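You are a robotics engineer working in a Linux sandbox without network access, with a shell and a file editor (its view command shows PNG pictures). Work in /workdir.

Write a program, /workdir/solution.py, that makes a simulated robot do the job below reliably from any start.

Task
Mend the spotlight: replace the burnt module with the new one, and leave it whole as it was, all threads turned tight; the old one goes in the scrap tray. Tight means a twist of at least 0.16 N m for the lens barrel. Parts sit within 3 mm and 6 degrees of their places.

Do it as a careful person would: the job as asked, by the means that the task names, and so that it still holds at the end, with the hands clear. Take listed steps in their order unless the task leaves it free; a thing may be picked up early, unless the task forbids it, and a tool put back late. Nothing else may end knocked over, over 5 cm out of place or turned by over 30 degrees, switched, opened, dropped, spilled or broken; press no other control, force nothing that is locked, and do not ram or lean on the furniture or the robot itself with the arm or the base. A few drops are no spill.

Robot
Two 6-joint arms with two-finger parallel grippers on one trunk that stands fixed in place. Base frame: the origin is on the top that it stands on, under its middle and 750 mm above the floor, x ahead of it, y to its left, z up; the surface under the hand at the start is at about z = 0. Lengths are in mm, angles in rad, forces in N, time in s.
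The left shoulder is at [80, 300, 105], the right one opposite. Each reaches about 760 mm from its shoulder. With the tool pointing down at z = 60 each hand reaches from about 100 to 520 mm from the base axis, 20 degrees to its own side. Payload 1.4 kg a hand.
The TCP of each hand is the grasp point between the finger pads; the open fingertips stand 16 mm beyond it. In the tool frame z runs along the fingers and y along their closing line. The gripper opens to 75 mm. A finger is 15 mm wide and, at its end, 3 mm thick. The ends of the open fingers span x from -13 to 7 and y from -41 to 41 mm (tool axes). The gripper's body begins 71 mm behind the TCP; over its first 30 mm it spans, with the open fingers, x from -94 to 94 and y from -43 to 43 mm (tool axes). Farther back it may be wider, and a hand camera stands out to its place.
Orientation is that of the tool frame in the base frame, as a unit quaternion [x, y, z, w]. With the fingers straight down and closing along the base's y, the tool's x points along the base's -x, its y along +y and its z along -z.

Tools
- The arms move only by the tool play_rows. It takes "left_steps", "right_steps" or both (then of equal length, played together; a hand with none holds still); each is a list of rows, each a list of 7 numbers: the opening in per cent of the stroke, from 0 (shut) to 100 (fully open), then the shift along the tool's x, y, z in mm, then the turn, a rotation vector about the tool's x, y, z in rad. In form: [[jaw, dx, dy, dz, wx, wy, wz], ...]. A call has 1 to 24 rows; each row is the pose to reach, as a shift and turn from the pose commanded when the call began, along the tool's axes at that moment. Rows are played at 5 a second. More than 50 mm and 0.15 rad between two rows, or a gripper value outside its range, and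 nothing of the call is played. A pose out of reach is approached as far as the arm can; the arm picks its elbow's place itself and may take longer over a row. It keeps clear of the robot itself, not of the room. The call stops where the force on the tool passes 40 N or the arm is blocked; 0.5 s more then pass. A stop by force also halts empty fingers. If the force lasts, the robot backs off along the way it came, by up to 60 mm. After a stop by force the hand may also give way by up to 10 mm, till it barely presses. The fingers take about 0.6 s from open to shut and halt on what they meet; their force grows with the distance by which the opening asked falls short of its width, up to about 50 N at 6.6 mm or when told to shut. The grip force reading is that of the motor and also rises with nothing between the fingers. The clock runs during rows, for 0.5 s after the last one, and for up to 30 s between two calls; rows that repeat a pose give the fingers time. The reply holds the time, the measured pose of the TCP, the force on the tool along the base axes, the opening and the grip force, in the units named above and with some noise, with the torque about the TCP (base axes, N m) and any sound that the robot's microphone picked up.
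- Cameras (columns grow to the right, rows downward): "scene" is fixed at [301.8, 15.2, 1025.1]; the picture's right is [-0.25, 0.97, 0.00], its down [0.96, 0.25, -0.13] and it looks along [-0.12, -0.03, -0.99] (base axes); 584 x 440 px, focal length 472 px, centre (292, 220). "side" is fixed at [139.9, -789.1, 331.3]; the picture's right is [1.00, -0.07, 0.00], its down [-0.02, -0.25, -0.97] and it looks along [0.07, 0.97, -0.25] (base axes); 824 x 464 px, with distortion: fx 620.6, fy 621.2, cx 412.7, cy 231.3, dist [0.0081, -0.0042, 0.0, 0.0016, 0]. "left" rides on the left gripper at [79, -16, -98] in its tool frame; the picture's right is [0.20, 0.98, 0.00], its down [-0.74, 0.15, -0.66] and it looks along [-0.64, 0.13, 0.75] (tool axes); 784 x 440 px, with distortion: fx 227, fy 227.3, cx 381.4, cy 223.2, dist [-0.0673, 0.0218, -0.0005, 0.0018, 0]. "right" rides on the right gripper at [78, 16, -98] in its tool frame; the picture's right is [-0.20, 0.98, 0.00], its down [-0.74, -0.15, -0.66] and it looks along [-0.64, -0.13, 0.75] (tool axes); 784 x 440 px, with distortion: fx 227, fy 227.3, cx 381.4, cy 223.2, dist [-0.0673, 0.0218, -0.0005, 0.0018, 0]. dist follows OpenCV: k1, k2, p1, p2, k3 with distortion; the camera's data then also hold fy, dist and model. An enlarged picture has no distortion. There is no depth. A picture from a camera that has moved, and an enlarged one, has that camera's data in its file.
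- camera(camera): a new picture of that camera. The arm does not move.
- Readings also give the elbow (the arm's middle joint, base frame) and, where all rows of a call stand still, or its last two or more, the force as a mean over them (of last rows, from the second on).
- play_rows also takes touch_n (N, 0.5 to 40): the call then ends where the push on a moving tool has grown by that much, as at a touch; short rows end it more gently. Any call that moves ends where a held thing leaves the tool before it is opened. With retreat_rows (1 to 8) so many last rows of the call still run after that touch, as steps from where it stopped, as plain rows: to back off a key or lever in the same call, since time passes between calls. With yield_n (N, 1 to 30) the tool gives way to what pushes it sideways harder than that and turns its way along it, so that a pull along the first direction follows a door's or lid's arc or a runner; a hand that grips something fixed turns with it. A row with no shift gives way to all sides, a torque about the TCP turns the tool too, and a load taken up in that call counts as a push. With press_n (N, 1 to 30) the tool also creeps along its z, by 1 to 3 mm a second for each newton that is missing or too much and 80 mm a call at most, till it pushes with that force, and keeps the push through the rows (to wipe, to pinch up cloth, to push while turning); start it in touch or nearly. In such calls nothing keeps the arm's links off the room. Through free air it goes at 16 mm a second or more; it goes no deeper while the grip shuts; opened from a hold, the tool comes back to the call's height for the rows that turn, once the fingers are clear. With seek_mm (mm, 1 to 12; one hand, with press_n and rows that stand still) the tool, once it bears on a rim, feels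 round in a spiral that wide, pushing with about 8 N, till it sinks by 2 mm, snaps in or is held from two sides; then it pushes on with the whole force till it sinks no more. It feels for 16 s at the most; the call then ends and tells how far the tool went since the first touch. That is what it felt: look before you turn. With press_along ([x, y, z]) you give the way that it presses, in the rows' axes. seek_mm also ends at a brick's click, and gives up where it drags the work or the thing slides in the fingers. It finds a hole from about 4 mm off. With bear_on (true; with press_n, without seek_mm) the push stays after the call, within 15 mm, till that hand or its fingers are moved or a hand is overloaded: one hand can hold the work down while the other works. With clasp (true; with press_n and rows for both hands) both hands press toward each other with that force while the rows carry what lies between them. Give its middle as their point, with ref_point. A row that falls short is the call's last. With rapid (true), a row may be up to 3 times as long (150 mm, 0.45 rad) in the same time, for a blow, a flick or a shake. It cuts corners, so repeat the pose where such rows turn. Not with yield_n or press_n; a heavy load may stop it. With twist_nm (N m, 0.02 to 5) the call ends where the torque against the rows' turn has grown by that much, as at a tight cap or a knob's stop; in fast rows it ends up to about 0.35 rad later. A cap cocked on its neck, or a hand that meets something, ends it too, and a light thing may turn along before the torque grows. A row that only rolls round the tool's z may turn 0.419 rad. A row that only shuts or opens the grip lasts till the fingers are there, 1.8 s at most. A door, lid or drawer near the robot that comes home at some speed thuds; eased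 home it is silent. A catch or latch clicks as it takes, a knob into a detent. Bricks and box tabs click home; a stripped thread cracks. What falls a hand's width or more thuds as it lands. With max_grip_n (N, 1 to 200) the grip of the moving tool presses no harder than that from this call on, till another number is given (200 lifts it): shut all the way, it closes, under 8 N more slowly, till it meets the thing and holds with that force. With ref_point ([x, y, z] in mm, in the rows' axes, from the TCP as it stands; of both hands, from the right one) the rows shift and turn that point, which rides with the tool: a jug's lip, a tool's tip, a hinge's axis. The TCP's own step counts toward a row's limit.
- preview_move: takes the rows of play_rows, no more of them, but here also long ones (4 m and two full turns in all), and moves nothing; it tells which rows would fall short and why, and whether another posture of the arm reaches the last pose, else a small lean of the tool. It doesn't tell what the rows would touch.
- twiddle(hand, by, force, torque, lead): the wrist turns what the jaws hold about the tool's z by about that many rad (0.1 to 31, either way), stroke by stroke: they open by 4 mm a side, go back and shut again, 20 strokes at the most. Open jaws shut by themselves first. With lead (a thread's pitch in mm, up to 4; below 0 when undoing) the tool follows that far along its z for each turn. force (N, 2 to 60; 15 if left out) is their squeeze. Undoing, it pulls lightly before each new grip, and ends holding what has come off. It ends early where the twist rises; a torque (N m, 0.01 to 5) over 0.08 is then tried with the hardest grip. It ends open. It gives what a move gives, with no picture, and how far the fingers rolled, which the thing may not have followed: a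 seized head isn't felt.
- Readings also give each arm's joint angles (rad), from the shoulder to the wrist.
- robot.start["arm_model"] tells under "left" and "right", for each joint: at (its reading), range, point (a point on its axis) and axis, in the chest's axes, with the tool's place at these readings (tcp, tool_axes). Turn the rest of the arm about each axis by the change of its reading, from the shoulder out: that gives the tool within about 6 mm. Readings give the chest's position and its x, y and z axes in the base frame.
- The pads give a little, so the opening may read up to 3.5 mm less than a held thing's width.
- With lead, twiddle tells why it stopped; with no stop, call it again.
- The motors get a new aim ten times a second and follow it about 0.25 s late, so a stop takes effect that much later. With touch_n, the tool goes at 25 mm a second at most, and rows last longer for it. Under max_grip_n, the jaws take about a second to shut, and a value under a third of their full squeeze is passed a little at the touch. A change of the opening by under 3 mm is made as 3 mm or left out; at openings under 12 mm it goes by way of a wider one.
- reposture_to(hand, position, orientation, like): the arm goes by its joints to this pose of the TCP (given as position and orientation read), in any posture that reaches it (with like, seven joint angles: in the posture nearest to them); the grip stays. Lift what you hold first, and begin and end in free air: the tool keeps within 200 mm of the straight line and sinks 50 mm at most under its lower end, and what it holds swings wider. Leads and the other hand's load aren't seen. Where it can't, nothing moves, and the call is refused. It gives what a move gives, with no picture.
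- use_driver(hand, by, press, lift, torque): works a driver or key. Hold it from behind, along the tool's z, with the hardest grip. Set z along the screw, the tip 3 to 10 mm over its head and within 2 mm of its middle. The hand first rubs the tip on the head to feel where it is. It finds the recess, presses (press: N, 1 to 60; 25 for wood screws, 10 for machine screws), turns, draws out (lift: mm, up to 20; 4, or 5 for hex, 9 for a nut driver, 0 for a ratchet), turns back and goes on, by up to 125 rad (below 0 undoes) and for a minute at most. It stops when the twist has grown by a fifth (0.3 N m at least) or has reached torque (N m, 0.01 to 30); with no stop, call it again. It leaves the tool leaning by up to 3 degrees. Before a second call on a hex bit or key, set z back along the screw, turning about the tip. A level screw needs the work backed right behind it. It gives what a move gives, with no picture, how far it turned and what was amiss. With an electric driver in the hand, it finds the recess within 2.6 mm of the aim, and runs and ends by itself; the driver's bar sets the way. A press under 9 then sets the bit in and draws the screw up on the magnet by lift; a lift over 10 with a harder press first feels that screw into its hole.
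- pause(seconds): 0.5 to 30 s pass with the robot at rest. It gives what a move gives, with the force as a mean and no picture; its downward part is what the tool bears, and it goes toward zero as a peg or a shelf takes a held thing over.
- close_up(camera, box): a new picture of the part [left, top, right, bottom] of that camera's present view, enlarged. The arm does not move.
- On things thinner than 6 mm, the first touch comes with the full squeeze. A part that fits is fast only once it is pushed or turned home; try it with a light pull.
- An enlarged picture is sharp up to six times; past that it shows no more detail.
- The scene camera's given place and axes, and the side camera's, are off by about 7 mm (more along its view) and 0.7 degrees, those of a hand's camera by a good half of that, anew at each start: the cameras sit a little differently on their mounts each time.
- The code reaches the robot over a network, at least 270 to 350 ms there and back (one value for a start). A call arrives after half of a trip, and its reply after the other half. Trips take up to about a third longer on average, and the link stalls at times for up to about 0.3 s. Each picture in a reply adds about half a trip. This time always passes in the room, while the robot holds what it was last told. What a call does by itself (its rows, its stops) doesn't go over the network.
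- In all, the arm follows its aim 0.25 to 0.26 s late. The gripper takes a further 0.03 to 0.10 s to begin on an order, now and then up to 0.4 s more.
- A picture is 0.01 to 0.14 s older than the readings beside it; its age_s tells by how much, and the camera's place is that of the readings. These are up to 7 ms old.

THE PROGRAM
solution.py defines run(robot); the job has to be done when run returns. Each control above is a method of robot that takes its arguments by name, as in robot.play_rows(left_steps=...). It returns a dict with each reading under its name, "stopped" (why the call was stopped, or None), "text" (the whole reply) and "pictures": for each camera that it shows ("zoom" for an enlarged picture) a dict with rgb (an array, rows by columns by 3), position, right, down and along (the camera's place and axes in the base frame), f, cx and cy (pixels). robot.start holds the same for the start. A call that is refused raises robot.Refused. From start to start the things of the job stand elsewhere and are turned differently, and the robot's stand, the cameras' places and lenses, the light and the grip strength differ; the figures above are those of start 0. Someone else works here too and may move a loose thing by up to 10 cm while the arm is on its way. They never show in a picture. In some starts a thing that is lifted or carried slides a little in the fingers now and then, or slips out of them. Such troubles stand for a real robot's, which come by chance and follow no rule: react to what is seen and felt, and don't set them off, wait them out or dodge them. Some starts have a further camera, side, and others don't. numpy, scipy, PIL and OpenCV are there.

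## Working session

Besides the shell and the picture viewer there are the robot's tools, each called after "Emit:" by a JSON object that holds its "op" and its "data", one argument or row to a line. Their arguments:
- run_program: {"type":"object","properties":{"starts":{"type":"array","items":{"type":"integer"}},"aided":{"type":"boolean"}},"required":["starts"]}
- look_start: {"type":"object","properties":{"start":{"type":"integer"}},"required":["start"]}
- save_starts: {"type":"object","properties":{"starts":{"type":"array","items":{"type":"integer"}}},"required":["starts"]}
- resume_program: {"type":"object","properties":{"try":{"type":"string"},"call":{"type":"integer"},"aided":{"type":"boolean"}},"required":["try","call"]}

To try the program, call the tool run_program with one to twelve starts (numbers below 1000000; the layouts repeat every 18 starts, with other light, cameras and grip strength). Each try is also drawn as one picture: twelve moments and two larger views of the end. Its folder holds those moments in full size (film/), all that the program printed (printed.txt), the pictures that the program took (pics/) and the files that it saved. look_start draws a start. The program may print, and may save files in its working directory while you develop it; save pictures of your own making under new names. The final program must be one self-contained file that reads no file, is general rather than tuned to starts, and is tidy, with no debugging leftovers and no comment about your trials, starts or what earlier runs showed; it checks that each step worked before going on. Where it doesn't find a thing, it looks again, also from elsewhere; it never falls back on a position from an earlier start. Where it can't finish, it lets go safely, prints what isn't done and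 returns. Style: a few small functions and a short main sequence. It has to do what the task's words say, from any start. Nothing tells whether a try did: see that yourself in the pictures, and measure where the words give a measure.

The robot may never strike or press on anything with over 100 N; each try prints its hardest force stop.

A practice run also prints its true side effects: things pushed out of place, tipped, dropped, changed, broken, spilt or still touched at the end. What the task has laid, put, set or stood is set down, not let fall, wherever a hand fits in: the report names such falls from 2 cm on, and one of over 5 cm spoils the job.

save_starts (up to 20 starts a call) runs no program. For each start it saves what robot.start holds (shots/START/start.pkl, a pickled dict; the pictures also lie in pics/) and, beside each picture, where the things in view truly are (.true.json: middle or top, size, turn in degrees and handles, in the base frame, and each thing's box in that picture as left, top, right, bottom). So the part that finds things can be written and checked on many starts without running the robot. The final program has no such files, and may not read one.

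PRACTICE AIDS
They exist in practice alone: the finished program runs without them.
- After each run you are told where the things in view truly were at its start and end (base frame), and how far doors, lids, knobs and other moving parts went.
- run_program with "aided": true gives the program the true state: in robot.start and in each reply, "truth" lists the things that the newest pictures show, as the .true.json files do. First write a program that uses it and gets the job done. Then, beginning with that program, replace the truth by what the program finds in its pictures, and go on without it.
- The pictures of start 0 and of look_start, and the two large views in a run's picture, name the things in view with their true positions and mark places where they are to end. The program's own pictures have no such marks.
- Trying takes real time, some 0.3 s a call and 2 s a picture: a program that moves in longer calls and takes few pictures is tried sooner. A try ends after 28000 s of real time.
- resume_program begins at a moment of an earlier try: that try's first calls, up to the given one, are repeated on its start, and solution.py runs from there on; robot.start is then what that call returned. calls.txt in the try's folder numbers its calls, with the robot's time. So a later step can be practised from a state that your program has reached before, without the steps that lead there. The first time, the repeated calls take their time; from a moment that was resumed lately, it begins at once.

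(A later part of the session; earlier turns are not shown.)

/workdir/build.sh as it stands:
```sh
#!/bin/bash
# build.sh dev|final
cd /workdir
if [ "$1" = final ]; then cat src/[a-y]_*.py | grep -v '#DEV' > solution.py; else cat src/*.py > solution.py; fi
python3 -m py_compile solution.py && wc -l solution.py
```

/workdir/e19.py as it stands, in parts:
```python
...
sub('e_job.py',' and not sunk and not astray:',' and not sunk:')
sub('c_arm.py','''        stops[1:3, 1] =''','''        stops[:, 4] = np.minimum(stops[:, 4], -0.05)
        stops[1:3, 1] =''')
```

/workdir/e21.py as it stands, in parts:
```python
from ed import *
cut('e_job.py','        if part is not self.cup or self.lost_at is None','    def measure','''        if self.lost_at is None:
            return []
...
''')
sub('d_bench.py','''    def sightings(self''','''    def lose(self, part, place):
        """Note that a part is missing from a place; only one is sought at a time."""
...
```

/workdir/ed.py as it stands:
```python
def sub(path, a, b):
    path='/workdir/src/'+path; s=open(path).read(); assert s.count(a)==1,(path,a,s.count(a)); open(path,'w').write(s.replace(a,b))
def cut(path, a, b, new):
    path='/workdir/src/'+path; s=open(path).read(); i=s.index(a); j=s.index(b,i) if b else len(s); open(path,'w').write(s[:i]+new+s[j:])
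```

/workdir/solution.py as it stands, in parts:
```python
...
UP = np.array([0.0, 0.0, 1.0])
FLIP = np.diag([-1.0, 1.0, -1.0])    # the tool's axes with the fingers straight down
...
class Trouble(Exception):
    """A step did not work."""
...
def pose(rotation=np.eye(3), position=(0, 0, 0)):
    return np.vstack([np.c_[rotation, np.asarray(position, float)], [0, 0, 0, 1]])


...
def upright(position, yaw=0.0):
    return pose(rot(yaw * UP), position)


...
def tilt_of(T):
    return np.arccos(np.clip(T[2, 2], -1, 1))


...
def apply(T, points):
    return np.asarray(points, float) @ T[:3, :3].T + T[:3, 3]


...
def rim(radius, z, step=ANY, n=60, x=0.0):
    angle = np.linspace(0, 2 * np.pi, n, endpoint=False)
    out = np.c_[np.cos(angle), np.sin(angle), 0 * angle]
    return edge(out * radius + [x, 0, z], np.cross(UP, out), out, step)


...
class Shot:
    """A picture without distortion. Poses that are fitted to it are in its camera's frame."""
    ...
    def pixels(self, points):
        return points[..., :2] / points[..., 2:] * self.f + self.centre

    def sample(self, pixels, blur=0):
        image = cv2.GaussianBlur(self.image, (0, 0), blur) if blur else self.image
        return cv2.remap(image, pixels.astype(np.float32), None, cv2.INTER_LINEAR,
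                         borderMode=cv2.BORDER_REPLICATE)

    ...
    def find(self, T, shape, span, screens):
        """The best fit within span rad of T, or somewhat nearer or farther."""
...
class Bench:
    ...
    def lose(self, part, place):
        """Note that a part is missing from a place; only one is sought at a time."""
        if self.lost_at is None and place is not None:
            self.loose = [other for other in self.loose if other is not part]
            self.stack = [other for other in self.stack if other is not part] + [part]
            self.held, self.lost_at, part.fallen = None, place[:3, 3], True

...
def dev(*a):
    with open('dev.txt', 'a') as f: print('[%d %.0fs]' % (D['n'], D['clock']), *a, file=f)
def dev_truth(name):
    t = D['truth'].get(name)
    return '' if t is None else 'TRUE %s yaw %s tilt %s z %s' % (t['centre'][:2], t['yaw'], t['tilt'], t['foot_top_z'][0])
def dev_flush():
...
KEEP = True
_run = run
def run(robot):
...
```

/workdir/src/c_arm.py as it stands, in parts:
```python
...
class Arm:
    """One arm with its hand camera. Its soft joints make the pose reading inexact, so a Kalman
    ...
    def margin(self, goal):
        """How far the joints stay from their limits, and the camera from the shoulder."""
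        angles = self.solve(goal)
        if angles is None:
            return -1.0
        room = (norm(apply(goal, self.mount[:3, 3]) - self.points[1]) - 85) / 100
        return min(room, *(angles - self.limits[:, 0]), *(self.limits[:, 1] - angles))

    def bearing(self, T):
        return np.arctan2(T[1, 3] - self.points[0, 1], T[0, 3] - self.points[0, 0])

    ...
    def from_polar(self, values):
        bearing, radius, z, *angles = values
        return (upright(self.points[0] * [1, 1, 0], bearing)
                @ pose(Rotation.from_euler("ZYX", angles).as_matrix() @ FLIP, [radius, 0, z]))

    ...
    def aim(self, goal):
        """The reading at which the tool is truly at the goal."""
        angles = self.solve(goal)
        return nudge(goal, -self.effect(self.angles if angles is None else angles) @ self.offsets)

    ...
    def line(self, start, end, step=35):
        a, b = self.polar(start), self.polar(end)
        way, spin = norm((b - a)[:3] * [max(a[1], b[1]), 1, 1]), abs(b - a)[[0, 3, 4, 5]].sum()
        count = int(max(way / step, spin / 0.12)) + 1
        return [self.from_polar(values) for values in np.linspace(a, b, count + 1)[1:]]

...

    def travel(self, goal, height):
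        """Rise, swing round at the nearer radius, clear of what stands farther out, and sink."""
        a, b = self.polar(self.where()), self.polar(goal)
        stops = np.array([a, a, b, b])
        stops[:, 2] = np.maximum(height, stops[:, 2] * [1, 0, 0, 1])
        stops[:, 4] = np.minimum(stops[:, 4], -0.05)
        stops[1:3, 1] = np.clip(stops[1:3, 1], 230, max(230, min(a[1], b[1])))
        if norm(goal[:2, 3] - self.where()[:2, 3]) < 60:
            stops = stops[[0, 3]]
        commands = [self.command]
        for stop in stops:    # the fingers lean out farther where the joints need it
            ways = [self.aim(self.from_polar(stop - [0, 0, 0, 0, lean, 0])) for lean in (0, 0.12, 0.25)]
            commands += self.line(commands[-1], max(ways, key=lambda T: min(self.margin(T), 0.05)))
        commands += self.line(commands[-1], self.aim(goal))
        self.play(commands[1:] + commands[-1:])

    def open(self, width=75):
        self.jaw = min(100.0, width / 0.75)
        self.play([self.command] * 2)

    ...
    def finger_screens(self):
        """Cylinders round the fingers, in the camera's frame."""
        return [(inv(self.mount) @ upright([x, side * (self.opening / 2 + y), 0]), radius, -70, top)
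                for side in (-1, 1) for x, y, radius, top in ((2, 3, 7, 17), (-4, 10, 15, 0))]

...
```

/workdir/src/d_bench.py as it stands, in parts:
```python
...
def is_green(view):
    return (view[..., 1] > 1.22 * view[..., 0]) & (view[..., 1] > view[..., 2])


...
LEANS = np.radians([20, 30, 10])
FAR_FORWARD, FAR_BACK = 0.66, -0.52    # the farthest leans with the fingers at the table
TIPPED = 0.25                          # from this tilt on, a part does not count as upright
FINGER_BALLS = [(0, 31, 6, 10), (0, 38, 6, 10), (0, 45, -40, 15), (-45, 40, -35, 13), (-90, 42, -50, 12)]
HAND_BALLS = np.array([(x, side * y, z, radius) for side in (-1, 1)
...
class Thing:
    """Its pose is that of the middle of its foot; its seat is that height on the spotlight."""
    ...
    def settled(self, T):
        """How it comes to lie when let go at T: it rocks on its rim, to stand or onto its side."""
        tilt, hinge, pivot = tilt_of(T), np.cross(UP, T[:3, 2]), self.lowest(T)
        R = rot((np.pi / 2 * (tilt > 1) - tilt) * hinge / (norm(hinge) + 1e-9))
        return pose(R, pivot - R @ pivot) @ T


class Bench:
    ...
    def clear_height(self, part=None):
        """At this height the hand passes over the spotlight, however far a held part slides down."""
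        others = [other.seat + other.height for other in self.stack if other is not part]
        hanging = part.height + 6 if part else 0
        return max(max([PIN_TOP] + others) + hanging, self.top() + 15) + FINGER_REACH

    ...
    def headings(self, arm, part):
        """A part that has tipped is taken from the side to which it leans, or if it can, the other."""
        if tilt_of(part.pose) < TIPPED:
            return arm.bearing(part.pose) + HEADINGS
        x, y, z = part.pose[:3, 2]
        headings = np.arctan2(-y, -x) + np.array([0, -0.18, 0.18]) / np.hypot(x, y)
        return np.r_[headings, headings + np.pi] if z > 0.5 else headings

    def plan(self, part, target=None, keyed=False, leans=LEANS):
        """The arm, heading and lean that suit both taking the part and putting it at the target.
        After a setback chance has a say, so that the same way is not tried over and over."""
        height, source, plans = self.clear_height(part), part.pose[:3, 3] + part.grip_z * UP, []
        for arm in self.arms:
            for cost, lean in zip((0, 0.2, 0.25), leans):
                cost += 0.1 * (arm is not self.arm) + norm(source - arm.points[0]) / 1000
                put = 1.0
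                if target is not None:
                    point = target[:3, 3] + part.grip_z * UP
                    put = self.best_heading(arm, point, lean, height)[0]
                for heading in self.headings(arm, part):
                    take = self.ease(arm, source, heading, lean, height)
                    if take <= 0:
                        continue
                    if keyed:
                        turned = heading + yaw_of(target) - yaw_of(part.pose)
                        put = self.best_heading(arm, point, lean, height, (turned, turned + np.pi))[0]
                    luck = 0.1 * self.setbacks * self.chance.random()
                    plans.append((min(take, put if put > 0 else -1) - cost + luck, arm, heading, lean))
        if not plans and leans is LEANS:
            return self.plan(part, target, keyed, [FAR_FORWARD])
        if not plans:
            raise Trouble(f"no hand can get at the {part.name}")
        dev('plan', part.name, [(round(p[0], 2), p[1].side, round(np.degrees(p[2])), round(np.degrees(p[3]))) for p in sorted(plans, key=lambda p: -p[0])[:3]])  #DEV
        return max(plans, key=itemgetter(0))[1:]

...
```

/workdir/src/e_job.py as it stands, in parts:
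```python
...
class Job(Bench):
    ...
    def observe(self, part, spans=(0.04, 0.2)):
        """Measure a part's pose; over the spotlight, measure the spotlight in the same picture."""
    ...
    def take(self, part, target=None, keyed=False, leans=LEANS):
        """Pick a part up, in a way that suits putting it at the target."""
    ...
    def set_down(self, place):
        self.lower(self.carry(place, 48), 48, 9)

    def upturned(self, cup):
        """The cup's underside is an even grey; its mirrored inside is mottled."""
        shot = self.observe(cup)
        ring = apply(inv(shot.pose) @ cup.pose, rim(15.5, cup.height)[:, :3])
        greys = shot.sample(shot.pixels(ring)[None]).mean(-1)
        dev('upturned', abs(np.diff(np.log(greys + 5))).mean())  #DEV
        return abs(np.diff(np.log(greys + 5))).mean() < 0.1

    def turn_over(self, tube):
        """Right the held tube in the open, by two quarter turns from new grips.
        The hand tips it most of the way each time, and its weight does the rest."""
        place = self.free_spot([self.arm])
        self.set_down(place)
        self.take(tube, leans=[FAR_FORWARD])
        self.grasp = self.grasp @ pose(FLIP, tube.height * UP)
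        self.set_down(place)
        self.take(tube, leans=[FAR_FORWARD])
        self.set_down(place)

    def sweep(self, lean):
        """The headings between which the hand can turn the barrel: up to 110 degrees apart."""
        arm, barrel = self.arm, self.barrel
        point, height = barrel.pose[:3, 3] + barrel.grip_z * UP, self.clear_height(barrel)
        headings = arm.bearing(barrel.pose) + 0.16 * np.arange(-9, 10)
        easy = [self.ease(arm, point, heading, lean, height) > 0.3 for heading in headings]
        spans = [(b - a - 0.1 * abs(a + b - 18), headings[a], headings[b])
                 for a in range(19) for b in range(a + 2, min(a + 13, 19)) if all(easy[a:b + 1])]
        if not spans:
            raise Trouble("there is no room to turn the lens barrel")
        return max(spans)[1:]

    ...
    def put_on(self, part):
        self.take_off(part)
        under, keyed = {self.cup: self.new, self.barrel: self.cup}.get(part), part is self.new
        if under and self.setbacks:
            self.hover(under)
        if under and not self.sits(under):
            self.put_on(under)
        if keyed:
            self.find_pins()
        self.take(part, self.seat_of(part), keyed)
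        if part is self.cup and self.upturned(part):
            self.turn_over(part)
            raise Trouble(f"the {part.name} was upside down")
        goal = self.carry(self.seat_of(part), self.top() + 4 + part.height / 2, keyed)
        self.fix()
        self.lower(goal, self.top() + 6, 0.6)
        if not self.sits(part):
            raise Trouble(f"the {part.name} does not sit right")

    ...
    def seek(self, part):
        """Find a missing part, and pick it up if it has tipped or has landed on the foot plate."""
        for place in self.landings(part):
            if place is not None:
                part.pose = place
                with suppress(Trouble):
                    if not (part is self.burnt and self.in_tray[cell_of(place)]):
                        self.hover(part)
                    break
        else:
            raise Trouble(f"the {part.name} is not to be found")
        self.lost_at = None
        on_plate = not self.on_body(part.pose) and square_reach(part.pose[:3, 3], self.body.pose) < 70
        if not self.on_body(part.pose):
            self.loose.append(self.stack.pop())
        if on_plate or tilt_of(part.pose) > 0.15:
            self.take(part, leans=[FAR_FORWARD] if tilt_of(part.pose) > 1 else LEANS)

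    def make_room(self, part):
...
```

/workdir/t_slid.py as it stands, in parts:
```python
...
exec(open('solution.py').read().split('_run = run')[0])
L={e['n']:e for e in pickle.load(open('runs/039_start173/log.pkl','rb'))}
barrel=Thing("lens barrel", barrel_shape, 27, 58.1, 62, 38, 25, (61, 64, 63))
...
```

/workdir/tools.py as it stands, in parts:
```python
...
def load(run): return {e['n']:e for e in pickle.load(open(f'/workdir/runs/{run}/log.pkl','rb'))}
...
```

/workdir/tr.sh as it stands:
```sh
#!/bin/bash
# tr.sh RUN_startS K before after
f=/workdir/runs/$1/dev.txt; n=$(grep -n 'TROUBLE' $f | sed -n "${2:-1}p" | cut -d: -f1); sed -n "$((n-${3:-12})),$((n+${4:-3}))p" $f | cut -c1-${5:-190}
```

View /workdir/v/a.png

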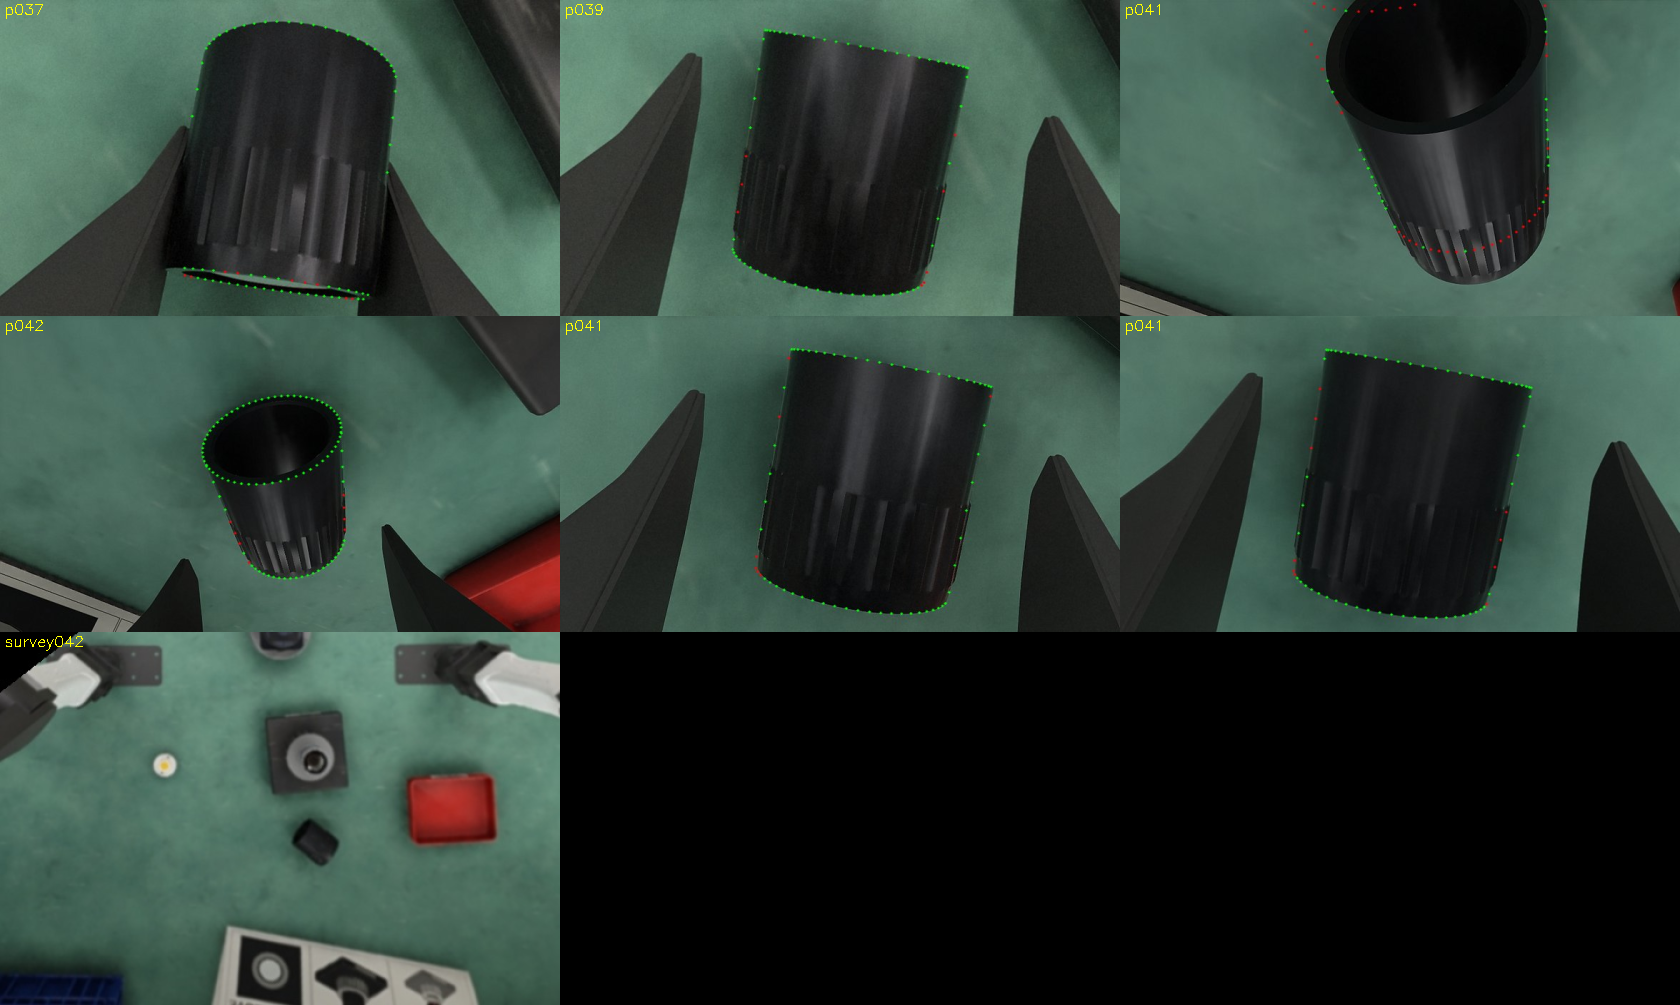

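```bash
cd /workdir && python3 - <<'E'
from ed import *
cut('c_arm.py','''        for stop in stops:    # the fingers lean''','''        commands += self.line(commands[-1], self.aim(goal))''','''        for stop in stops:
            commands += self.line(commands[-1], self.eased(stop))
''')
sub('c_arm.py','''    def travel(self, goal, height):''','''    def eased(self, stop):
        """The command for a stop on the way. Where the joints need it, the fingers lean out farther
        and, failing that, turn toward the arm's bearing."""
        ways = []
        for lean, turn in ((0, 1), (0.12, 1), (0.25, 1), (0.25, 0.6), (0.25, 0.2)):
            command = self.aim(self.from_polar(stop * [1, 1, 1, turn, 1, 1] - [0, 0, 0, 0, lean, 0]))
            ways.append((min(self.margin(command), 0.05) - 0.05 * (turn < 1), command))
        return max(ways, key=itemgetter(0))[1]

    def travel(self, goal, height):''')
sub('d_bench.py','''        height, source, plans = self.clear_height(part), part.pose[:3, 3] + part.grip_z * UP, []
''','''        height = self.clear_height(part if tilt_of(part.pose) < LYING else None)
        source, plans = apply(part.pose, part.grip_z * UP), []
''')
sub('d_bench.py','''TIPPED = 0.25                          # from this tilt on, a part does not count as upright
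''','''TIPPED, LYING = 0.25, 0.9              # from these tilts on, a part is askew, or on its side
''')
sub('d_bench.py','(tilt > 1)','(tilt > LYING)')
sub('d_bench.py','if z > 0.5 else headings','if z > np.cos(LYING) else headings')
sub('e_job.py','''        if on_plate or tilt_of(part.pose) > 0.15:
            self.take(part, leans=[FAR_FORWARD] if tilt_of(part.pose) > 1 else LEANS)
''','''        self.clutter = self.clutter[norm(self.clutter[:, :2] - place[:2, 3], axis=1) > 55]
        if on_plate or tilt_of(part.pose) > 0.15:
            self.take(part, leans=[FAR_FORWARD] if tilt_of(part.pose) > LYING else LEANS)
''')
E
./build.sh dev; cat > t_up.py <<'E'
import pickle,glob,re,sys
exec(open('solution.py').read().split('_run = run')[0])
barrel=Thing("lens barrel", barrel_shape, 27, 58.1, 62, 38, 25, (61, 64, 63))
class A: pass
for d in sorted(glob.glob('runs/043_start17[68]')+glob.glob('runs/039_start*')+glob.glob('runs/037_start*')):
    out=[]
    for e in pickle.load(open(d+'/log.pkl','rb')):
        t=e['truth'].get('lens barrel')
        if e['n']<0 or not t or abs(e['opening']-53.5)>1.5 or not 6<t['foot_top_z'][0]<24 or 20<t['tilt']<160: continue
        shot=Shot(e['pic']); cam=e['where']@e['mount']; a=A(); a.mount=e['mount']; a.opening=e['opening']
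        w=e['where']; p=upright(apply(w,[-2.5,0,0])-38*UP)
        T,share=shot.find(inv(cam)@p,barrel.plain_shape,0.2,Arm.finger_screens(a))
        g=lambda r,z:shot.sample(shot.pixels(apply(T,rim(r,z)[:,:3]))[None]).mean(-1)[0]
        im=shot.image; tab=np.median(im[is_green(im)].mean(-1))
        out.append('%s s%.2f med %.2f mean %.2f q25 %.2f lip %.2f'%('UP' if t['tilt']<90 else 'DOWN',share,np.median(g(15.5,58))/tab,g(15.5,58).mean()/tab,np.percentile(g(15.5,58),25)/tab,np.median(g(24.6,58))/tab))
    print(d,*out[:5],sep=' | ')
E
python3 t_up.py
```

```text
1373 solution.py
runs/037_start152
runs/037_start153 | UP s0.90 med 0.80 mean 0.94 q25 0.07 lip 0.68
runs/037_start154 | UP s0.94 med 0.76 mean 0.84 q25 0.28 lip 0.68
runs/037_start155 | UP s0.79 med 0.75 mean 0.84 q25 0.64 lip 0.21
runs/037_start156 | UP s0.85 med 0.59 mean 0.54 q25 0.29 lip 0.30
runs/037_start157 | UP s0.97 med 0.73 mean 0.68 q25 0.28 lip 0.47
runs/037_start158 | UP s0.92 med 0.74 mean 0.75 q25 0.41 lip 0.53
runs/037_start159 | UP s0.96 med 0.82 mean 0.61 q25 0.30 lip 0.36
runs/037_start160 | UP s0.92 med 0.73 mean 0.67 q25 0.39 lip 0.33
runs/037_start161 | UP s0.93 med 0.64 mean 0.61 q25 0.22 lip 0.47
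runs/037_start162 | UP s0.95 med 0.98 mean 0.90 q25 0.35 lip 0.64
runs/037_start163 | UP s0.93 med 0.83 mean 0.73 q25 0.07 lip 0.45
runs/039_start164 | UP s0.97 med 0.71 mean 0.78 q25 0.06 lip 0.83
runs/039_start165 | UP s0.93 med 0.76 mean 0.58 q25 0.04 lip 0.40
runs/039_start166 | UP s0.93 med 0.84 mean 0.63 q25 0.19 lip 0.33
runs/039_start167
runs/039_start168 | UP s0.88 med 0.89 mean 0.68 q25 0.33 lip 0.30
runs/039_start169 | UP s0.90 med 0.72 mean 0.63 q25 0.03 lip 0.47
runs/039_start170 | UP s0.97 med 0.63 mean 0.69 q25 0.03 lip 0.75
runs/039_start171 | UP s0.86 med 0.68 mean 0.85 q25 0.13 lip 0.74
runs/039_start172 | UP s0.93 med 0.81 mean 0.92 q25 0.32 lip 0.62
runs/039_start173
runs/039_start174 | UP s0.89 med 0.67 mean 0.54 q25 0.08 lip 0.32
runs/039_start175 | UP s0.93 med 0.73 mean 0.69 q25 0.27 lip 0.50
runs/043_start176 | UP s0.74 med 0.83 mean 0.79 q25 0.43 lip 0.55 | UP s0.93 med 0.83 mean 0.79 q25 0.42 lip 0.55 | UP s0.89 med 0.03 mean 0.32 q25 0.02 lip 0.52 | DOWN s0.83 med 0.02 mean 0.02 q25 0.01 lip 0.37 | DOWN s0.83 med 0.02 mean 0.02 q25 0.01 lip 0.46
runs/043_start178 | UP s0.93 med 0.64 mean 0.67 q25 0.05 lip 0.69 | UP s0.82 med 0.81 mean 0.89 q25 0.63 lip 0.35 | UP s0.95 med 0.05 mean 0.30 q25 0.03 lip 0.54 | DOWN s0.89 med 0.01 mean 0.01 q25 0.01 lip 0.89 | DOWN s0.88 med 0.01 mean 0.01 q25 0.01 lip 0.51
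```

```bash
cd /workdir && python3 - <<'E'
from ed import *
cut('e_job.py','    def upturned(self, cup):','    def turn_over(','''    def upturned(self, tube):
        """The barrel's open end is black, unlike its lens.
        The cup's underside is an even grey, unlike its mottled mirror."""
        shot = self.observe(tube)
        ring = apply(inv(shot.pose) @ tube.pose, rim(15.5, tube.height)[:, :3])
        greys = shot.sample(shot.pixels(ring)[None]).mean(-1)
        dev('upturned', abs(np.diff(np.log(greys + 5))).mean(), greys.mean() / shot.image.mean())  #DEV
        if tube is self.barrel:
            return greys.mean() < 0.2 * shot.image.mean()
        return abs(np.diff(np.log(greys + 5))).mean() < 0.1

''')
sub('e_job.py','if part is self.cup and self.upturned(part):','if part.is_tube and part.fallen and self.upturned(part):')
E
cat > exp_tail.py <<'E'

_take_off = Job.take_off
def _spoil(self, part):
    was = part in self.stack
    _take_off(self, part)
    if part is self.barrel and was and not part.fallen:
        part.fallen = True
        dev('SPOIL')
        place = part.pose
        self.take(part, leans=[FAR_FORWARD])
        self.grasp = self.grasp @ pose(FLIP, part.height * UP)
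        self.set_down(upright(place[:3, 3] * [1, 1, 0]))
        self.lose(part, part.pose)
        raise Trouble('SPOILED')
Job.take_off = _spoil
E
./build.sh dev && cat exp_tail.py >> solution.py && python3 -m py_compile solution.py
```

```text
1376 solution.py
```

Emit:
{"op": "run_program", "data": {
  "starts": [176,177,178,179,180,181,182,183],
  "aided": true
}}

```text
start 176: the program ran to its end; ended at 1213 s after 531 calls; force stops 0; side effects: none; picture: runs/044_start176/film.png
truly, at the start (base frame, mm): spotlight body middle [209.0, 45.0, 41.0], turned -85.0 degrees; new module middle [230.0, -195.0, 9.0], turned 159.0 degrees; reflector cup middle [209.0, 45.0, 96.0], turned -85.0 degrees; lens barrel middle [209.0, 45.0, 91.0], turned -85.0 degrees; burnt module middle [209.0, 45.0, 83.0], turned -85.0 degrees; scrap top [305.0, 290.0, 4.0], turned -87.0 degrees; scrap tray middle [305.0, 290.0, 14.0], turned -87.0 degrees; blue tote middle [675.0, -400.0, 50.0], turned -91.0 degrees; leaflet middle [641.0, 98.0, 133.0], turned -101.0 degrees
truly, at the end (base frame, mm): spotlight body middle [209.0, 45.0, 41.0], turned -85.0 degrees; new module middle [209.0, 45.0, 83.0], turned -85.0 degrees; reflector cup middle [209.0, 46.0, 96.0], turned -83.0 degrees; lens barrel middle [209.0, 45.0, 91.0], turned 170.0 degrees; burnt module middle [307.0, 289.0, 13.0], turned -28.0 degrees; scrap top [305.0, 290.0, 4.0], turned -87.0 degrees; scrap tray middle [305.0, 290.0, 14.0], turned -87.0 degrees; blue tote middle [675.0, -400.0, 50.0], turned -91.0 degrees
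Setback: SPOILED
Setback: the lens barrel is not where it should be
Setback: the lens barrel is not where it should be
Setback: the lens barrel is not where it should be
Setback: the lens barrel is not where it should be
Setback: the lens barrel was upside down

start 177: the program ran to its end; ended at 771 s after 347 calls; force stops 0; side effects: none; picture: runs/044_start177/film.png
truly, at the start (base frame, mm): spotlight body middle [384.0, -144.0, 41.0], turned -164.0 degrees; new module middle [241.0, -182.0, 9.0], turned 99.0 degrees; reflector cup middle [384.0, -144.0, 96.0], turned -164.0 degrees; lens barrel middle [384.0, -144.0, 91.0], turned -164.0 degrees; burnt module middle [384.0, -144.0, 83.0], turned -164.0 degrees; scrap top [305.0, 140.0, 4.0], turned -87.0 degrees; scrap tray middle [305.0, 140.0, 14.0], turned -87.0 degrees; leaflet middle [651.0, -120.0, 133.0], turned -79.0 degrees; blue tote middle [675.0, -550.0, 50.0], turned -91.0 degrees
truly, at the end (base frame, mm): spotlight body middle [384.0, -144.0, 41.0], turned -164.0 degrees; new module middle [384.0, -144.0, 83.0], turned 16.0 degrees; reflector cup middle [384.0, -144.0, 96.0], turned -164.0 degrees; lens barrel middle [408.0, -287.0, 27.0], turned 0.0 degrees; burnt module middle [306.0, 133.0, 13.0], turned -98.0 degrees; scrap top [305.0, 140.0, 4.0], turned -87.0 degrees; scrap tray middle [305.0, 140.0, 14.0], turned -87.0 degrees; blue tote middle [675.0, -550.0, 50.0], turned -91.0 degrees
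Setback: SPOILED
Setback: no hand can get at the lens barrel
Setback: the lens barrel is not where it should be
Setback: no hand can get at the lens barrel
Setback: the lens barrel is not where it should be
Setback: the lens barrel is not where it should be
Setback: no hand can get at the lens barrel
Setback: the lens barrel is not where it should be
Setback: no hand can get at the lens barrel
Setback: the lens barrel is not where it should be
Not done: screw_on lens barrel, scrap burnt module

start 178: the program ran to its end; ended at 318 s after 151 calls; force stops 0; side effects: none; picture: runs/044_start178/film.png
truly, at the start (base frame, mm): spotlight body middle [359.0, 42.0, 41.0], turned -136.0 degrees; new module middle [250.0, -205.0, 9.0], turned -159.0 degrees; reflector cup middle [359.0, 42.0, 96.0], turned -136.0 degrees; lens barrel middle [359.0, 42.0, 91.0], turned -136.0 degrees; burnt module middle [359.0, 42.0, 83.0], turned -136.0 degrees; scrap top [305.0, 290.0, 4.0], turned -87.0 degrees; scrap tray middle [305.0, 290.0, 14.0], turned -87.0 degrees; blue tote middle [675.0, -400.0, 50.0], turned -91.0 degrees; leaflet middle [669.0, 31.0, 133.0], turned -100.0 degrees
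truly, at the end (base frame, mm): spotlight body middle [359.0, 42.0, 41.0], turned -136.0 degrees; new module middle [250.0, -205.0, 9.0], turned -159.0 degrees; reflector cup middle [358.0, 42.0, 96.0], turned -136.0 degrees; lens barrel middle [205.0, -56.0, 27.0], turned -66.0 degrees; burnt module middle [358.0, 42.0, 83.0], turned -136.0 degrees; scrap top [305.0, 290.0, 4.0], turned -87.0 degrees; scrap tray middle [305.0, 290.0, 14.0], turned -87.0 degrees; blue tote middle [675.0, -400.0, 50.0], turned -91.0 degrees
Setback: something is in the way of the left hand
Setback: the left arm did not get where it was sent
Setback: the left arm did not get where it was sent
Setback: the left arm did not get where it was sent
Setback: the left arm did not get where it was sent
Setback: the left arm did not get where it was sent
Setback: the left arm did not get where it was sent
Setback: the left arm did not get where it was sent
Not done: _spoil lens barrel, _spoil reflector cup, scrap burnt module, put_on new module, put_on reflector cup, screw_on lens barrel, scrap burnt module

start 179: the program ran to its end; ended at 599 s after 252 calls; force stops 0; side effects: none; picture: runs/044_start179/film.png
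truly, at the start (base frame, mm): spotlight body middle [286.0, 85.0, 41.0], turned -40.0 degrees; new module middle [441.0, -25.0, 9.0], turned -92.0 degrees; reflector cup middle [286.0, 85.0, 96.0], turned -40.0 degrees; lens barrel middle [286.0, 85.0, 91.0], turned -40.0 degrees; burnt module middle [286.0, 85.0, 83.0], turned -40.0 degrees; scrap top [305.0, 290.0, 4.0], turned -87.0 degrees; scrap tray middle [305.0, 290.0, 14.0], turned -87.0 degrees; blue tote middle [675.0, -400.0, 50.0], turned -91.0 degrees; leaflet middle [667.0, 32.0, 133.0], turned -90.0 degrees
truly, at the end (base frame, mm): spotlight body middle [286.0, 85.0, 41.0], turned -40.0 degrees; new module middle [441.0, -25.0, 9.0], turned -92.0 degrees; reflector cup middle [286.0, 86.0, 96.0], turned -40.0 degrees; lens barrel middle [431.0, 155.0, 27.0], turned -17.0 degrees; burnt module middle [286.0, 85.0, 83.0], turned -40.0 degrees; scrap top [305.0, 290.0, 4.0], turned -87.0 degrees; scrap tray middle [305.0, 290.0, 14.0], turned -87.0 degrees; blue tote middle [675.0, -400.0, 50.0], turned -91.0 degrees
Setback: SPOILED
Setback: the fingers did not close on the lens barrel
Setback: the lens barrel is not where it should be
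Setback: the lens barrel is not where it should be
Setback: the fingers did not close on the lens barrel
Setback: the lens barrel is not where it should be
Setback: the lens barrel is not where it should be
Setback: the lens barrel is not where it should be
Not done: _spoil lens barrel, _spoil reflector cup, scrap burnt module, put_on new module, put_on reflector cup, screw_on lens barrel, scrap burnt module

start 180: the program ran to its end; ended at 1188 s after 431 calls; force stops 0; side effects: none; picture: runs/044_start180/film.png
truly, at the start (base frame, mm): spotlight body middle [235.0, 17.0, 41.0], turned -67.0 degrees; new module middle [192.0, -181.0, 9.0], turned -35.0 degrees; reflector cup middle [235.0, 17.0, 96.0], turned -67.0 degrees; lens barrel middle [235.0, 17.0, 91.0], turned -67.0 degrees; burnt module middle [235.0, 17.0, 83.0], turned -67.0 degrees; scrap top [255.0, 290.0, 4.0], turned -87.0 degrees; scrap tray middle [255.0, 290.0, 14.0], turned -87.0 degrees; blue tote middle [625.0, -400.0, 50.0], turned -91.0 degrees; leaflet middle [570.0, 91.0, 133.0], turned -76.0 degrees
truly, at the end (base frame, mm): spotlight body middle [235.0, 17.0, 41.0], turned -67.0 degrees; new module middle [235.0, 17.0, 83.0], turned -67.0 degrees; reflector cup middle [236.0, 17.0, 96.0], turned -65.0 degrees; lens barrel middle [160.0, 135.0, 27.0], turned -56.0 degrees; burnt module middle [256.0, 282.0, 13.0], turned 76.0 degrees; scrap top [255.0, 290.0, 4.0], turned -87.0 degrees; scrap tray middle [255.0, 290.0, 14.0], turned -87.0 degrees; blue tote middle [625.0, -400.0, 50.0], turned -91.0 degrees
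Setback: the left hand cannot bring the lens barrel to its place
Setback: the lens barrel is not where it should be
Setback: no hand can get at the lens barrel
Setback: the lens barrel is not where it should be
Setback: the lens barrel is not to be found
Setback: the lens barrel is not to be found
Setback: no hand can get at the lens barrel
Setback: the lens barrel is not where it should be
Setback: the lens barrel is not to be found
Not done: screw_on lens barrel, scrap burnt module

start 181: the program ran to its end; ended at 1324 s after 551 calls; force stops 0; side effects: none; picture: runs/044_start181/film.png
truly, at the start (base frame, mm): spotlight body middle [155.0, -66.0, 41.0], turned -50.0 degrees; new module middle [218.0, -205.0, 9.0], turned -7.0 degrees; reflector cup middle [155.0, -66.0, 96.0], turned -50.0 degrees; lens barrel middle [155.0, -66.0, 91.0], turned -50.0 degrees; burnt module middle [155.0, -66.0, 83.0], turned -50.0 degrees; scrap top [205.0, 140.0, 4.0], turned -87.0 degrees; scrap tray middle [205.0, 140.0, 14.0], turned -87.0 degrees; leaflet middle [430.0, -43.0, 133.0], turned -77.0 degrees; blue tote middle [575.0, -550.0, 50.0], turned -91.0 degrees
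truly, at the end (base frame, mm): spotlight body middle [155.0, -66.0, 41.0], turned -50.0 degrees; new module middle [155.0, -66.0, 83.0], turned 131.0 degrees; reflector cup middle [156.0, -66.0, 96.0], turned -64.0 degrees; lens barrel middle [201.0, 33.0, 29.0], turned 10.0 degrees; burnt module middle [210.0, 136.0, 13.0], turned -46.0 degrees; scrap top [205.0, 140.0, 4.0], turned -87.0 degrees; blue tote middle [575.0, -550.0, 50.0], turned -91.0 degrees; scrap tray middle [205.0, 140.0, 14.0], turned -87.0 degrees
Setback: SPOILED
Setback: the lens barrel is not where it should be
Setback: the lens barrel does not come to rest at its place
Setback: the lens barrel is not where it should be
Setback: the lens barrel is not where it should be
Setback: the lens barrel is not where it should be
Setback: the lens barrel is not where it should be
Setback: the lens barrel is not where it should be
Setback: the lens barrel is not where it should be
Setback: the lens barrel is not where it should be
Not done: screw_on lens barrel, scrap burnt module

start 182: the program ran to its end; ended at 841 s after 404 calls; force stops 0; side effects: none; picture: runs/044_start182/film.png
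truly, at the start (base frame, mm): spotlight body middle [363.0, -54.0, 41.0], turned -63.0 degrees; new module middle [355.0, -259.0, 9.0], turned -86.0 degrees; reflector cup middle [363.0, -54.0, 96.0], turned -63.0 degrees; lens barrel middle [363.0, -54.0, 91.0], turned -63.0 degrees; burnt module middle [363.0, -54.0, 83.0], turned -63.0 degrees; scrap top [305.0, 140.0, 4.0], turned -87.0 degrees; scrap tray middle [305.0, 140.0, 14.0], turned -87.0 degrees; leaflet middle [612.0, -120.0, 133.0], turned -93.0 degrees; blue tote middle [675.0, -550.0, 50.0], turned -91.0 degrees
truly, at the end (base frame, mm): spotlight body middle [363.0, -54.0, 41.0], turned -63.0 degrees; new module middle [363.0, -54.0, 83.0], turned -63.0 degrees; reflector cup middle [363.0, -53.0, 96.0], turned -64.0 degrees; lens barrel middle [363.0, -54.0, 91.0], turned 20.0 degrees; burnt module middle [303.0, 144.0, 13.0], turned -47.0 degrees; scrap top [305.0, 140.0, 4.0], turned -87.0 degrees; scrap tray middle [305.0, 140.0, 14.0], turned -87.0 degrees; blue tote middle [675.0, -550.0, 50.0], turned -91.0 degrees
Setback: SPOILED

start 183: the program ran to its end; ended at 1192 s after 511 calls; force stops 0; side effects: none; picture: runs/044_start183/film.png
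truly, at the start (base frame, mm): spotlight body middle [207.0, -152.0, 41.0], turned -27.0 degrees; new module middle [221.0, 116.0, 9.0], turned -40.0 degrees; reflector cup middle [206.0, -152.0, 96.0], turned -27.0 degrees; lens barrel middle [207.0, -152.0, 91.0], turned -27.0 degrees; burnt module middle [207.0, -152.0, 83.0], turned -27.0 degrees; scrap top [205.0, 240.0, 4.0], turned -87.0 degrees; scrap tray middle [205.0, 240.0, 14.0], turned -87.0 degrees; blue tote middle [575.0, -450.0, 50.0], turned -91.0 degrees; leaflet middle [569.0, -62.0, 133.0], turned -93.0 degrees
truly, at the end (base frame, mm): spotlight body middle [207.0, -152.0, 41.0], turned -27.0 degrees; new module middle [206.0, -153.0, 83.0], turned -27.0 degrees; reflector cup middle [206.0, -152.0, 96.0], turned -29.0 degrees; lens barrel middle [207.0, -152.0, 91.0], turned -41.0 degrees; burnt module middle [207.0, 243.0, 13.0], turned 96.0 degrees; scrap top [205.0, 240.0, 4.0], turned -87.0 degrees; scrap tray middle [205.0, 240.0, 14.0], turned -87.0 degrees; blue tote middle [575.0, -450.0, 50.0], turned -91.0 degrees
Setback: SPOILED
Setback: the lens barrel is not where it should be
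Setback: the right hand cannot bring the lens barrel to its place
Setback: the lens barrel is not where it should be
Setback: no hand can get at the lens barrel
Setback: the lens barrel is not where it should be
```

```bash
cd /workdir && f(){ echo "=== $1"; sed -n '/SPOIL/,$p' runs/044_start$1/dev.txt | grep -E "lens barrel|TROUBLE|newcomer|upturned" | grep -v "STEP" | head -${2:-24} | tail -${3:-16} | cut -c1-175; }; f 177 22 14; f 179 34 22; echo; ./tr.sh 044_start178 1 5 4 330
```

```text
=== 177
[31 228s] see lens barrel 0.72 [-0.5 -0.5  0.2] [-0.1 -0.4  0.4]  TRUE [408.0, -287.0] yaw 0.0 tilt 90 z -11.0
[31 228s] TROUBLE SPOILED
[31 240s] find lens barrel 1.0617712 [ 380. -280.    0.] [30.21 31.89 33.56] next 0.67080605
[32 247s] see lens barrel 0.78 [ 28.3 -35.2  23.6] [-65.8 -73.3 -71.5]  TRUE [408.0, -287.0] yaw 0.0 tilt 90 z -11.0
[32 247s] TROUBLE no hand can get at the lens barrel
[32 275s] find lens barrel 1.0726858 [ 380. -280.    0.] [30.55 32.44 33.8 ] next 0.65197057
[32 275s] find lens barrel 1.0438066 [ 380. -280.    0.] [30.53 32.15 33.86] next 0.65486175
[40 325s] find lens barrel 1.050825 [ 380. -280.    0.] [29.93 31.57 33.17] next 0.65187204
[49 373s] find lens barrel 1.0495564 [ 380. -280.    0.] [30.04 31.89 33.71] next 0.65472263
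[68 481s] find lens barrel 1.0900501 [ 380. -280.    0.] [30.68 32.1  33.68] next 0.6596881
[77 527s] find lens barrel 1.0660968 [ 380. -280.    0.] [30.13 32.14 33.64] next 0.6603417
[77 527s] plan lens barrel [(0.68, 'right', 4, 20), (0.65, 'right', -11, 20), (0.65, 'right', 19, 20)]
[78 534s] see lens barrel 0.23 [-17.4   1.6   5.9] [ 2.4  5.2 -0.2]  TRUE [408.0, -287.0] yaw 0.0 tilt 90 z -11.0
[78 534s] TROUBLE the lens barrel is not where it should be
=== 179
[36 279s] see lens barrel 0.72 [18.   5.2  9.3] [0.6 3.8 1. ] at [ 33.5  14.6 101.5] [ 38.8  17.  130. ] TRUE [431.0, 155.0] yaw -17.0 tilt 90 z -11.0
[37 285s] see lens barrel 0.59 [  1.3 -19.7   6.7] [-3.5  2.  -4.8]  TRUE [431.0, 155.0] yaw -17.0 tilt 90 z -11.0
[38 285s] see lens barrel 0.71 [ 30.6   0.4 -11.9] [-2.7  1.3 -3.8]  TRUE [431.0, 155.0] yaw -17.0 tilt 90 z -11.0
[39 293s] see lens barrel 0.62 [ 19.1  -7.3 -30.2] [-4.  -2.4 -5.7]  TRUE [431.0, 155.0] yaw -17.0 tilt 90 z -11.0
[40 293s] see lens barrel 0.65 [ 12.5 -17.1 -23.1] [-4.9 -3.4 -7.4]  TRUE [431.0, 155.0] yaw -17.0 tilt 90 z -11.0
[40 317s] TROUBLE the fingers did not close on the lens barrel
[40 328s] plan lens barrel [(0.84, 'left', -10, 20), (0.84, 'left', -40, 20), (0.77, 'left', -70, 20)]
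[44 346s] see lens barrel 0.00 [ 0. -0.  0.] [0. 0. 0.] at [ 0. -0. 62.] [0. 0. 0.] TRUE [431.0, 155.0] yaw -17.0 tilt 90 z -11.0
[44 346s] TROUBLE the lens barrel is not where it should be
[44 359s] find lens barrel 0.8899094 [422. 180.   0.] [32.15 32.42 33.53] next 0.5674232
[46 366s] see lens barrel 0.74 [ 8.8 14.7 29. ] [ 34.9  15.  131.9] at [ 8.8 14.7 97. ] [ 34.9  15.  131.9] TRUE [431.0, 155.0] yaw -17.0 tilt 90 z -11.0
[46 366s] plan lens barrel [(0.62, 'left', 22, 20), (0.42, 'left', 1, 20), (0.26, 'left', -20, 30)]
[48 381s] see lens barrel 0.74 [24.9  1.1  3.8] [-0.7  3.5 -1. ] at [ 33.7  15.9 100.8] [ 38.6  17.1 129.8] TRUE [431.0, 155.0] yaw -17.0 tilt 90 z -11.0
[49 387s] see lens barrel 0.58 [21. -5. -5.] [-2.2  1.5 -3.2]  TRUE [431.0, 155.0] yaw -17.0 tilt 90 z -11.0
[50 387s] see lens barrel 0.71 [ 32.5   0.6 -13.2] [-2.8  1.5 -4. ]  TRUE [431.0, 155.0] yaw -17.0 tilt 90 z -11.0
[51 396s] see lens barrel 0.35 [  7.   -4.6 -16.3] [-2.7 -1.5 -3.2]  TRUE [431.0, 155.0] yaw -17.0 tilt 90 z -11.0
[52 396s] see lens barrel 0.36 [ 12.4  -0.  -19.7] [-2.7 -1.8 -3.5]  TRUE [431.0, 155.0] yaw -17.0 tilt 90 z -11.0
[52 396s] TROUBLE the lens barrel is not where it should be
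[52 410s] find lens barrel 0.92226577 [422. 180.   0.] [31.7  31.99 33.08] next 0.5404516
[54 418s] see lens barrel 0.74 [26.9  3.8 18.6] [ 34.7  15.2 131.2] at [26.9  3.8 86.6] [ 34.7  15.2 131.2] TRUE [431.0, 155.0] yaw -17.0 tilt 90 z -11.0
[54 418s] plan lens barrel [(0.8, 'left', 1, 20), (0.78, 'left', 1, 30), (0.73, 'left', 22, 20)]
[56 432s] see lens barrel 0.74 [ 0.4 18.2 14.2] [3.2 2.8 5.4] at [ 27.4  22.  100.8] [ 39.6  14.8 136.4] TRUE [431.0, 155.0] yaw -17.0 tilt 90 z -11.0

[31 236s]    miss [-0.6  0.4 -4.5] [2.3 1.5 1.4]
[31 239s]    play l 4  p [206.1 -57.1  44.8] lag [-0.9  1.7 -8.6] [1.8 0.2 0.9] F [-2.0, 0.9, 2.0] Mz -0.01 open 53.8
[31 241s]    play l 3  p [206.2 -57.7  44.7] lag [ -1.1   2.3 -10.9] [ 2.3 -0.6  0.5] F [0.2, 1.4, 2.9] Mz -0.03 open 53.8
[31 242s]    play l 3  p [206.2 -57.7  44.3] lag [ -1.2   2.9 -12.9] [ 2.7 -1.2 -0.2] F [-0.2, 1.3, 4.0] Mz 0.0 open 53.8
[31 244s]    play l 3  p [206.3 -58.4  44.3] lag [ -1.2   4.  -15. ] [ 2.7 -1.5 -0.5] F [0.0, 1.5, 4.6] Mz -0.01 open 53.8
[31 244s] TROUBLE something is in the way of the left hand
[31 248s]    play l 24  p [206.5 -55.7  70.8] lag [ 10.9   6.9 109.9] [-24.4 -26.6 -67. ] F [-0.1, 1.7, -0.1] Mz 0.02 open 53.8 left hand out of reach, approached as far as the arm can: row 7 (row 7: joint 4 at its end (1 is at the shoulder); short by 9.0 mm and 0.07 rad)
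[31 248s] TROUBLE the left arm did not get where it was sent
[31 250s]    play l 24  p [205.2 -54.9  70.1] lag [ 22.6 159.9 112.8] [ -4.7 -29.2 -17.4] F [0.1, 0.5, -1.6] Mz 0.04 open 53.8 left hand out of reach, approached as far as the arm can: row 1 (row 1: joint 4 at its end (1 is at the shoulder); short by 5.0 mm and 0.035 rad)
[31 250s] TROUBLE the left arm did not get where it was sent
```

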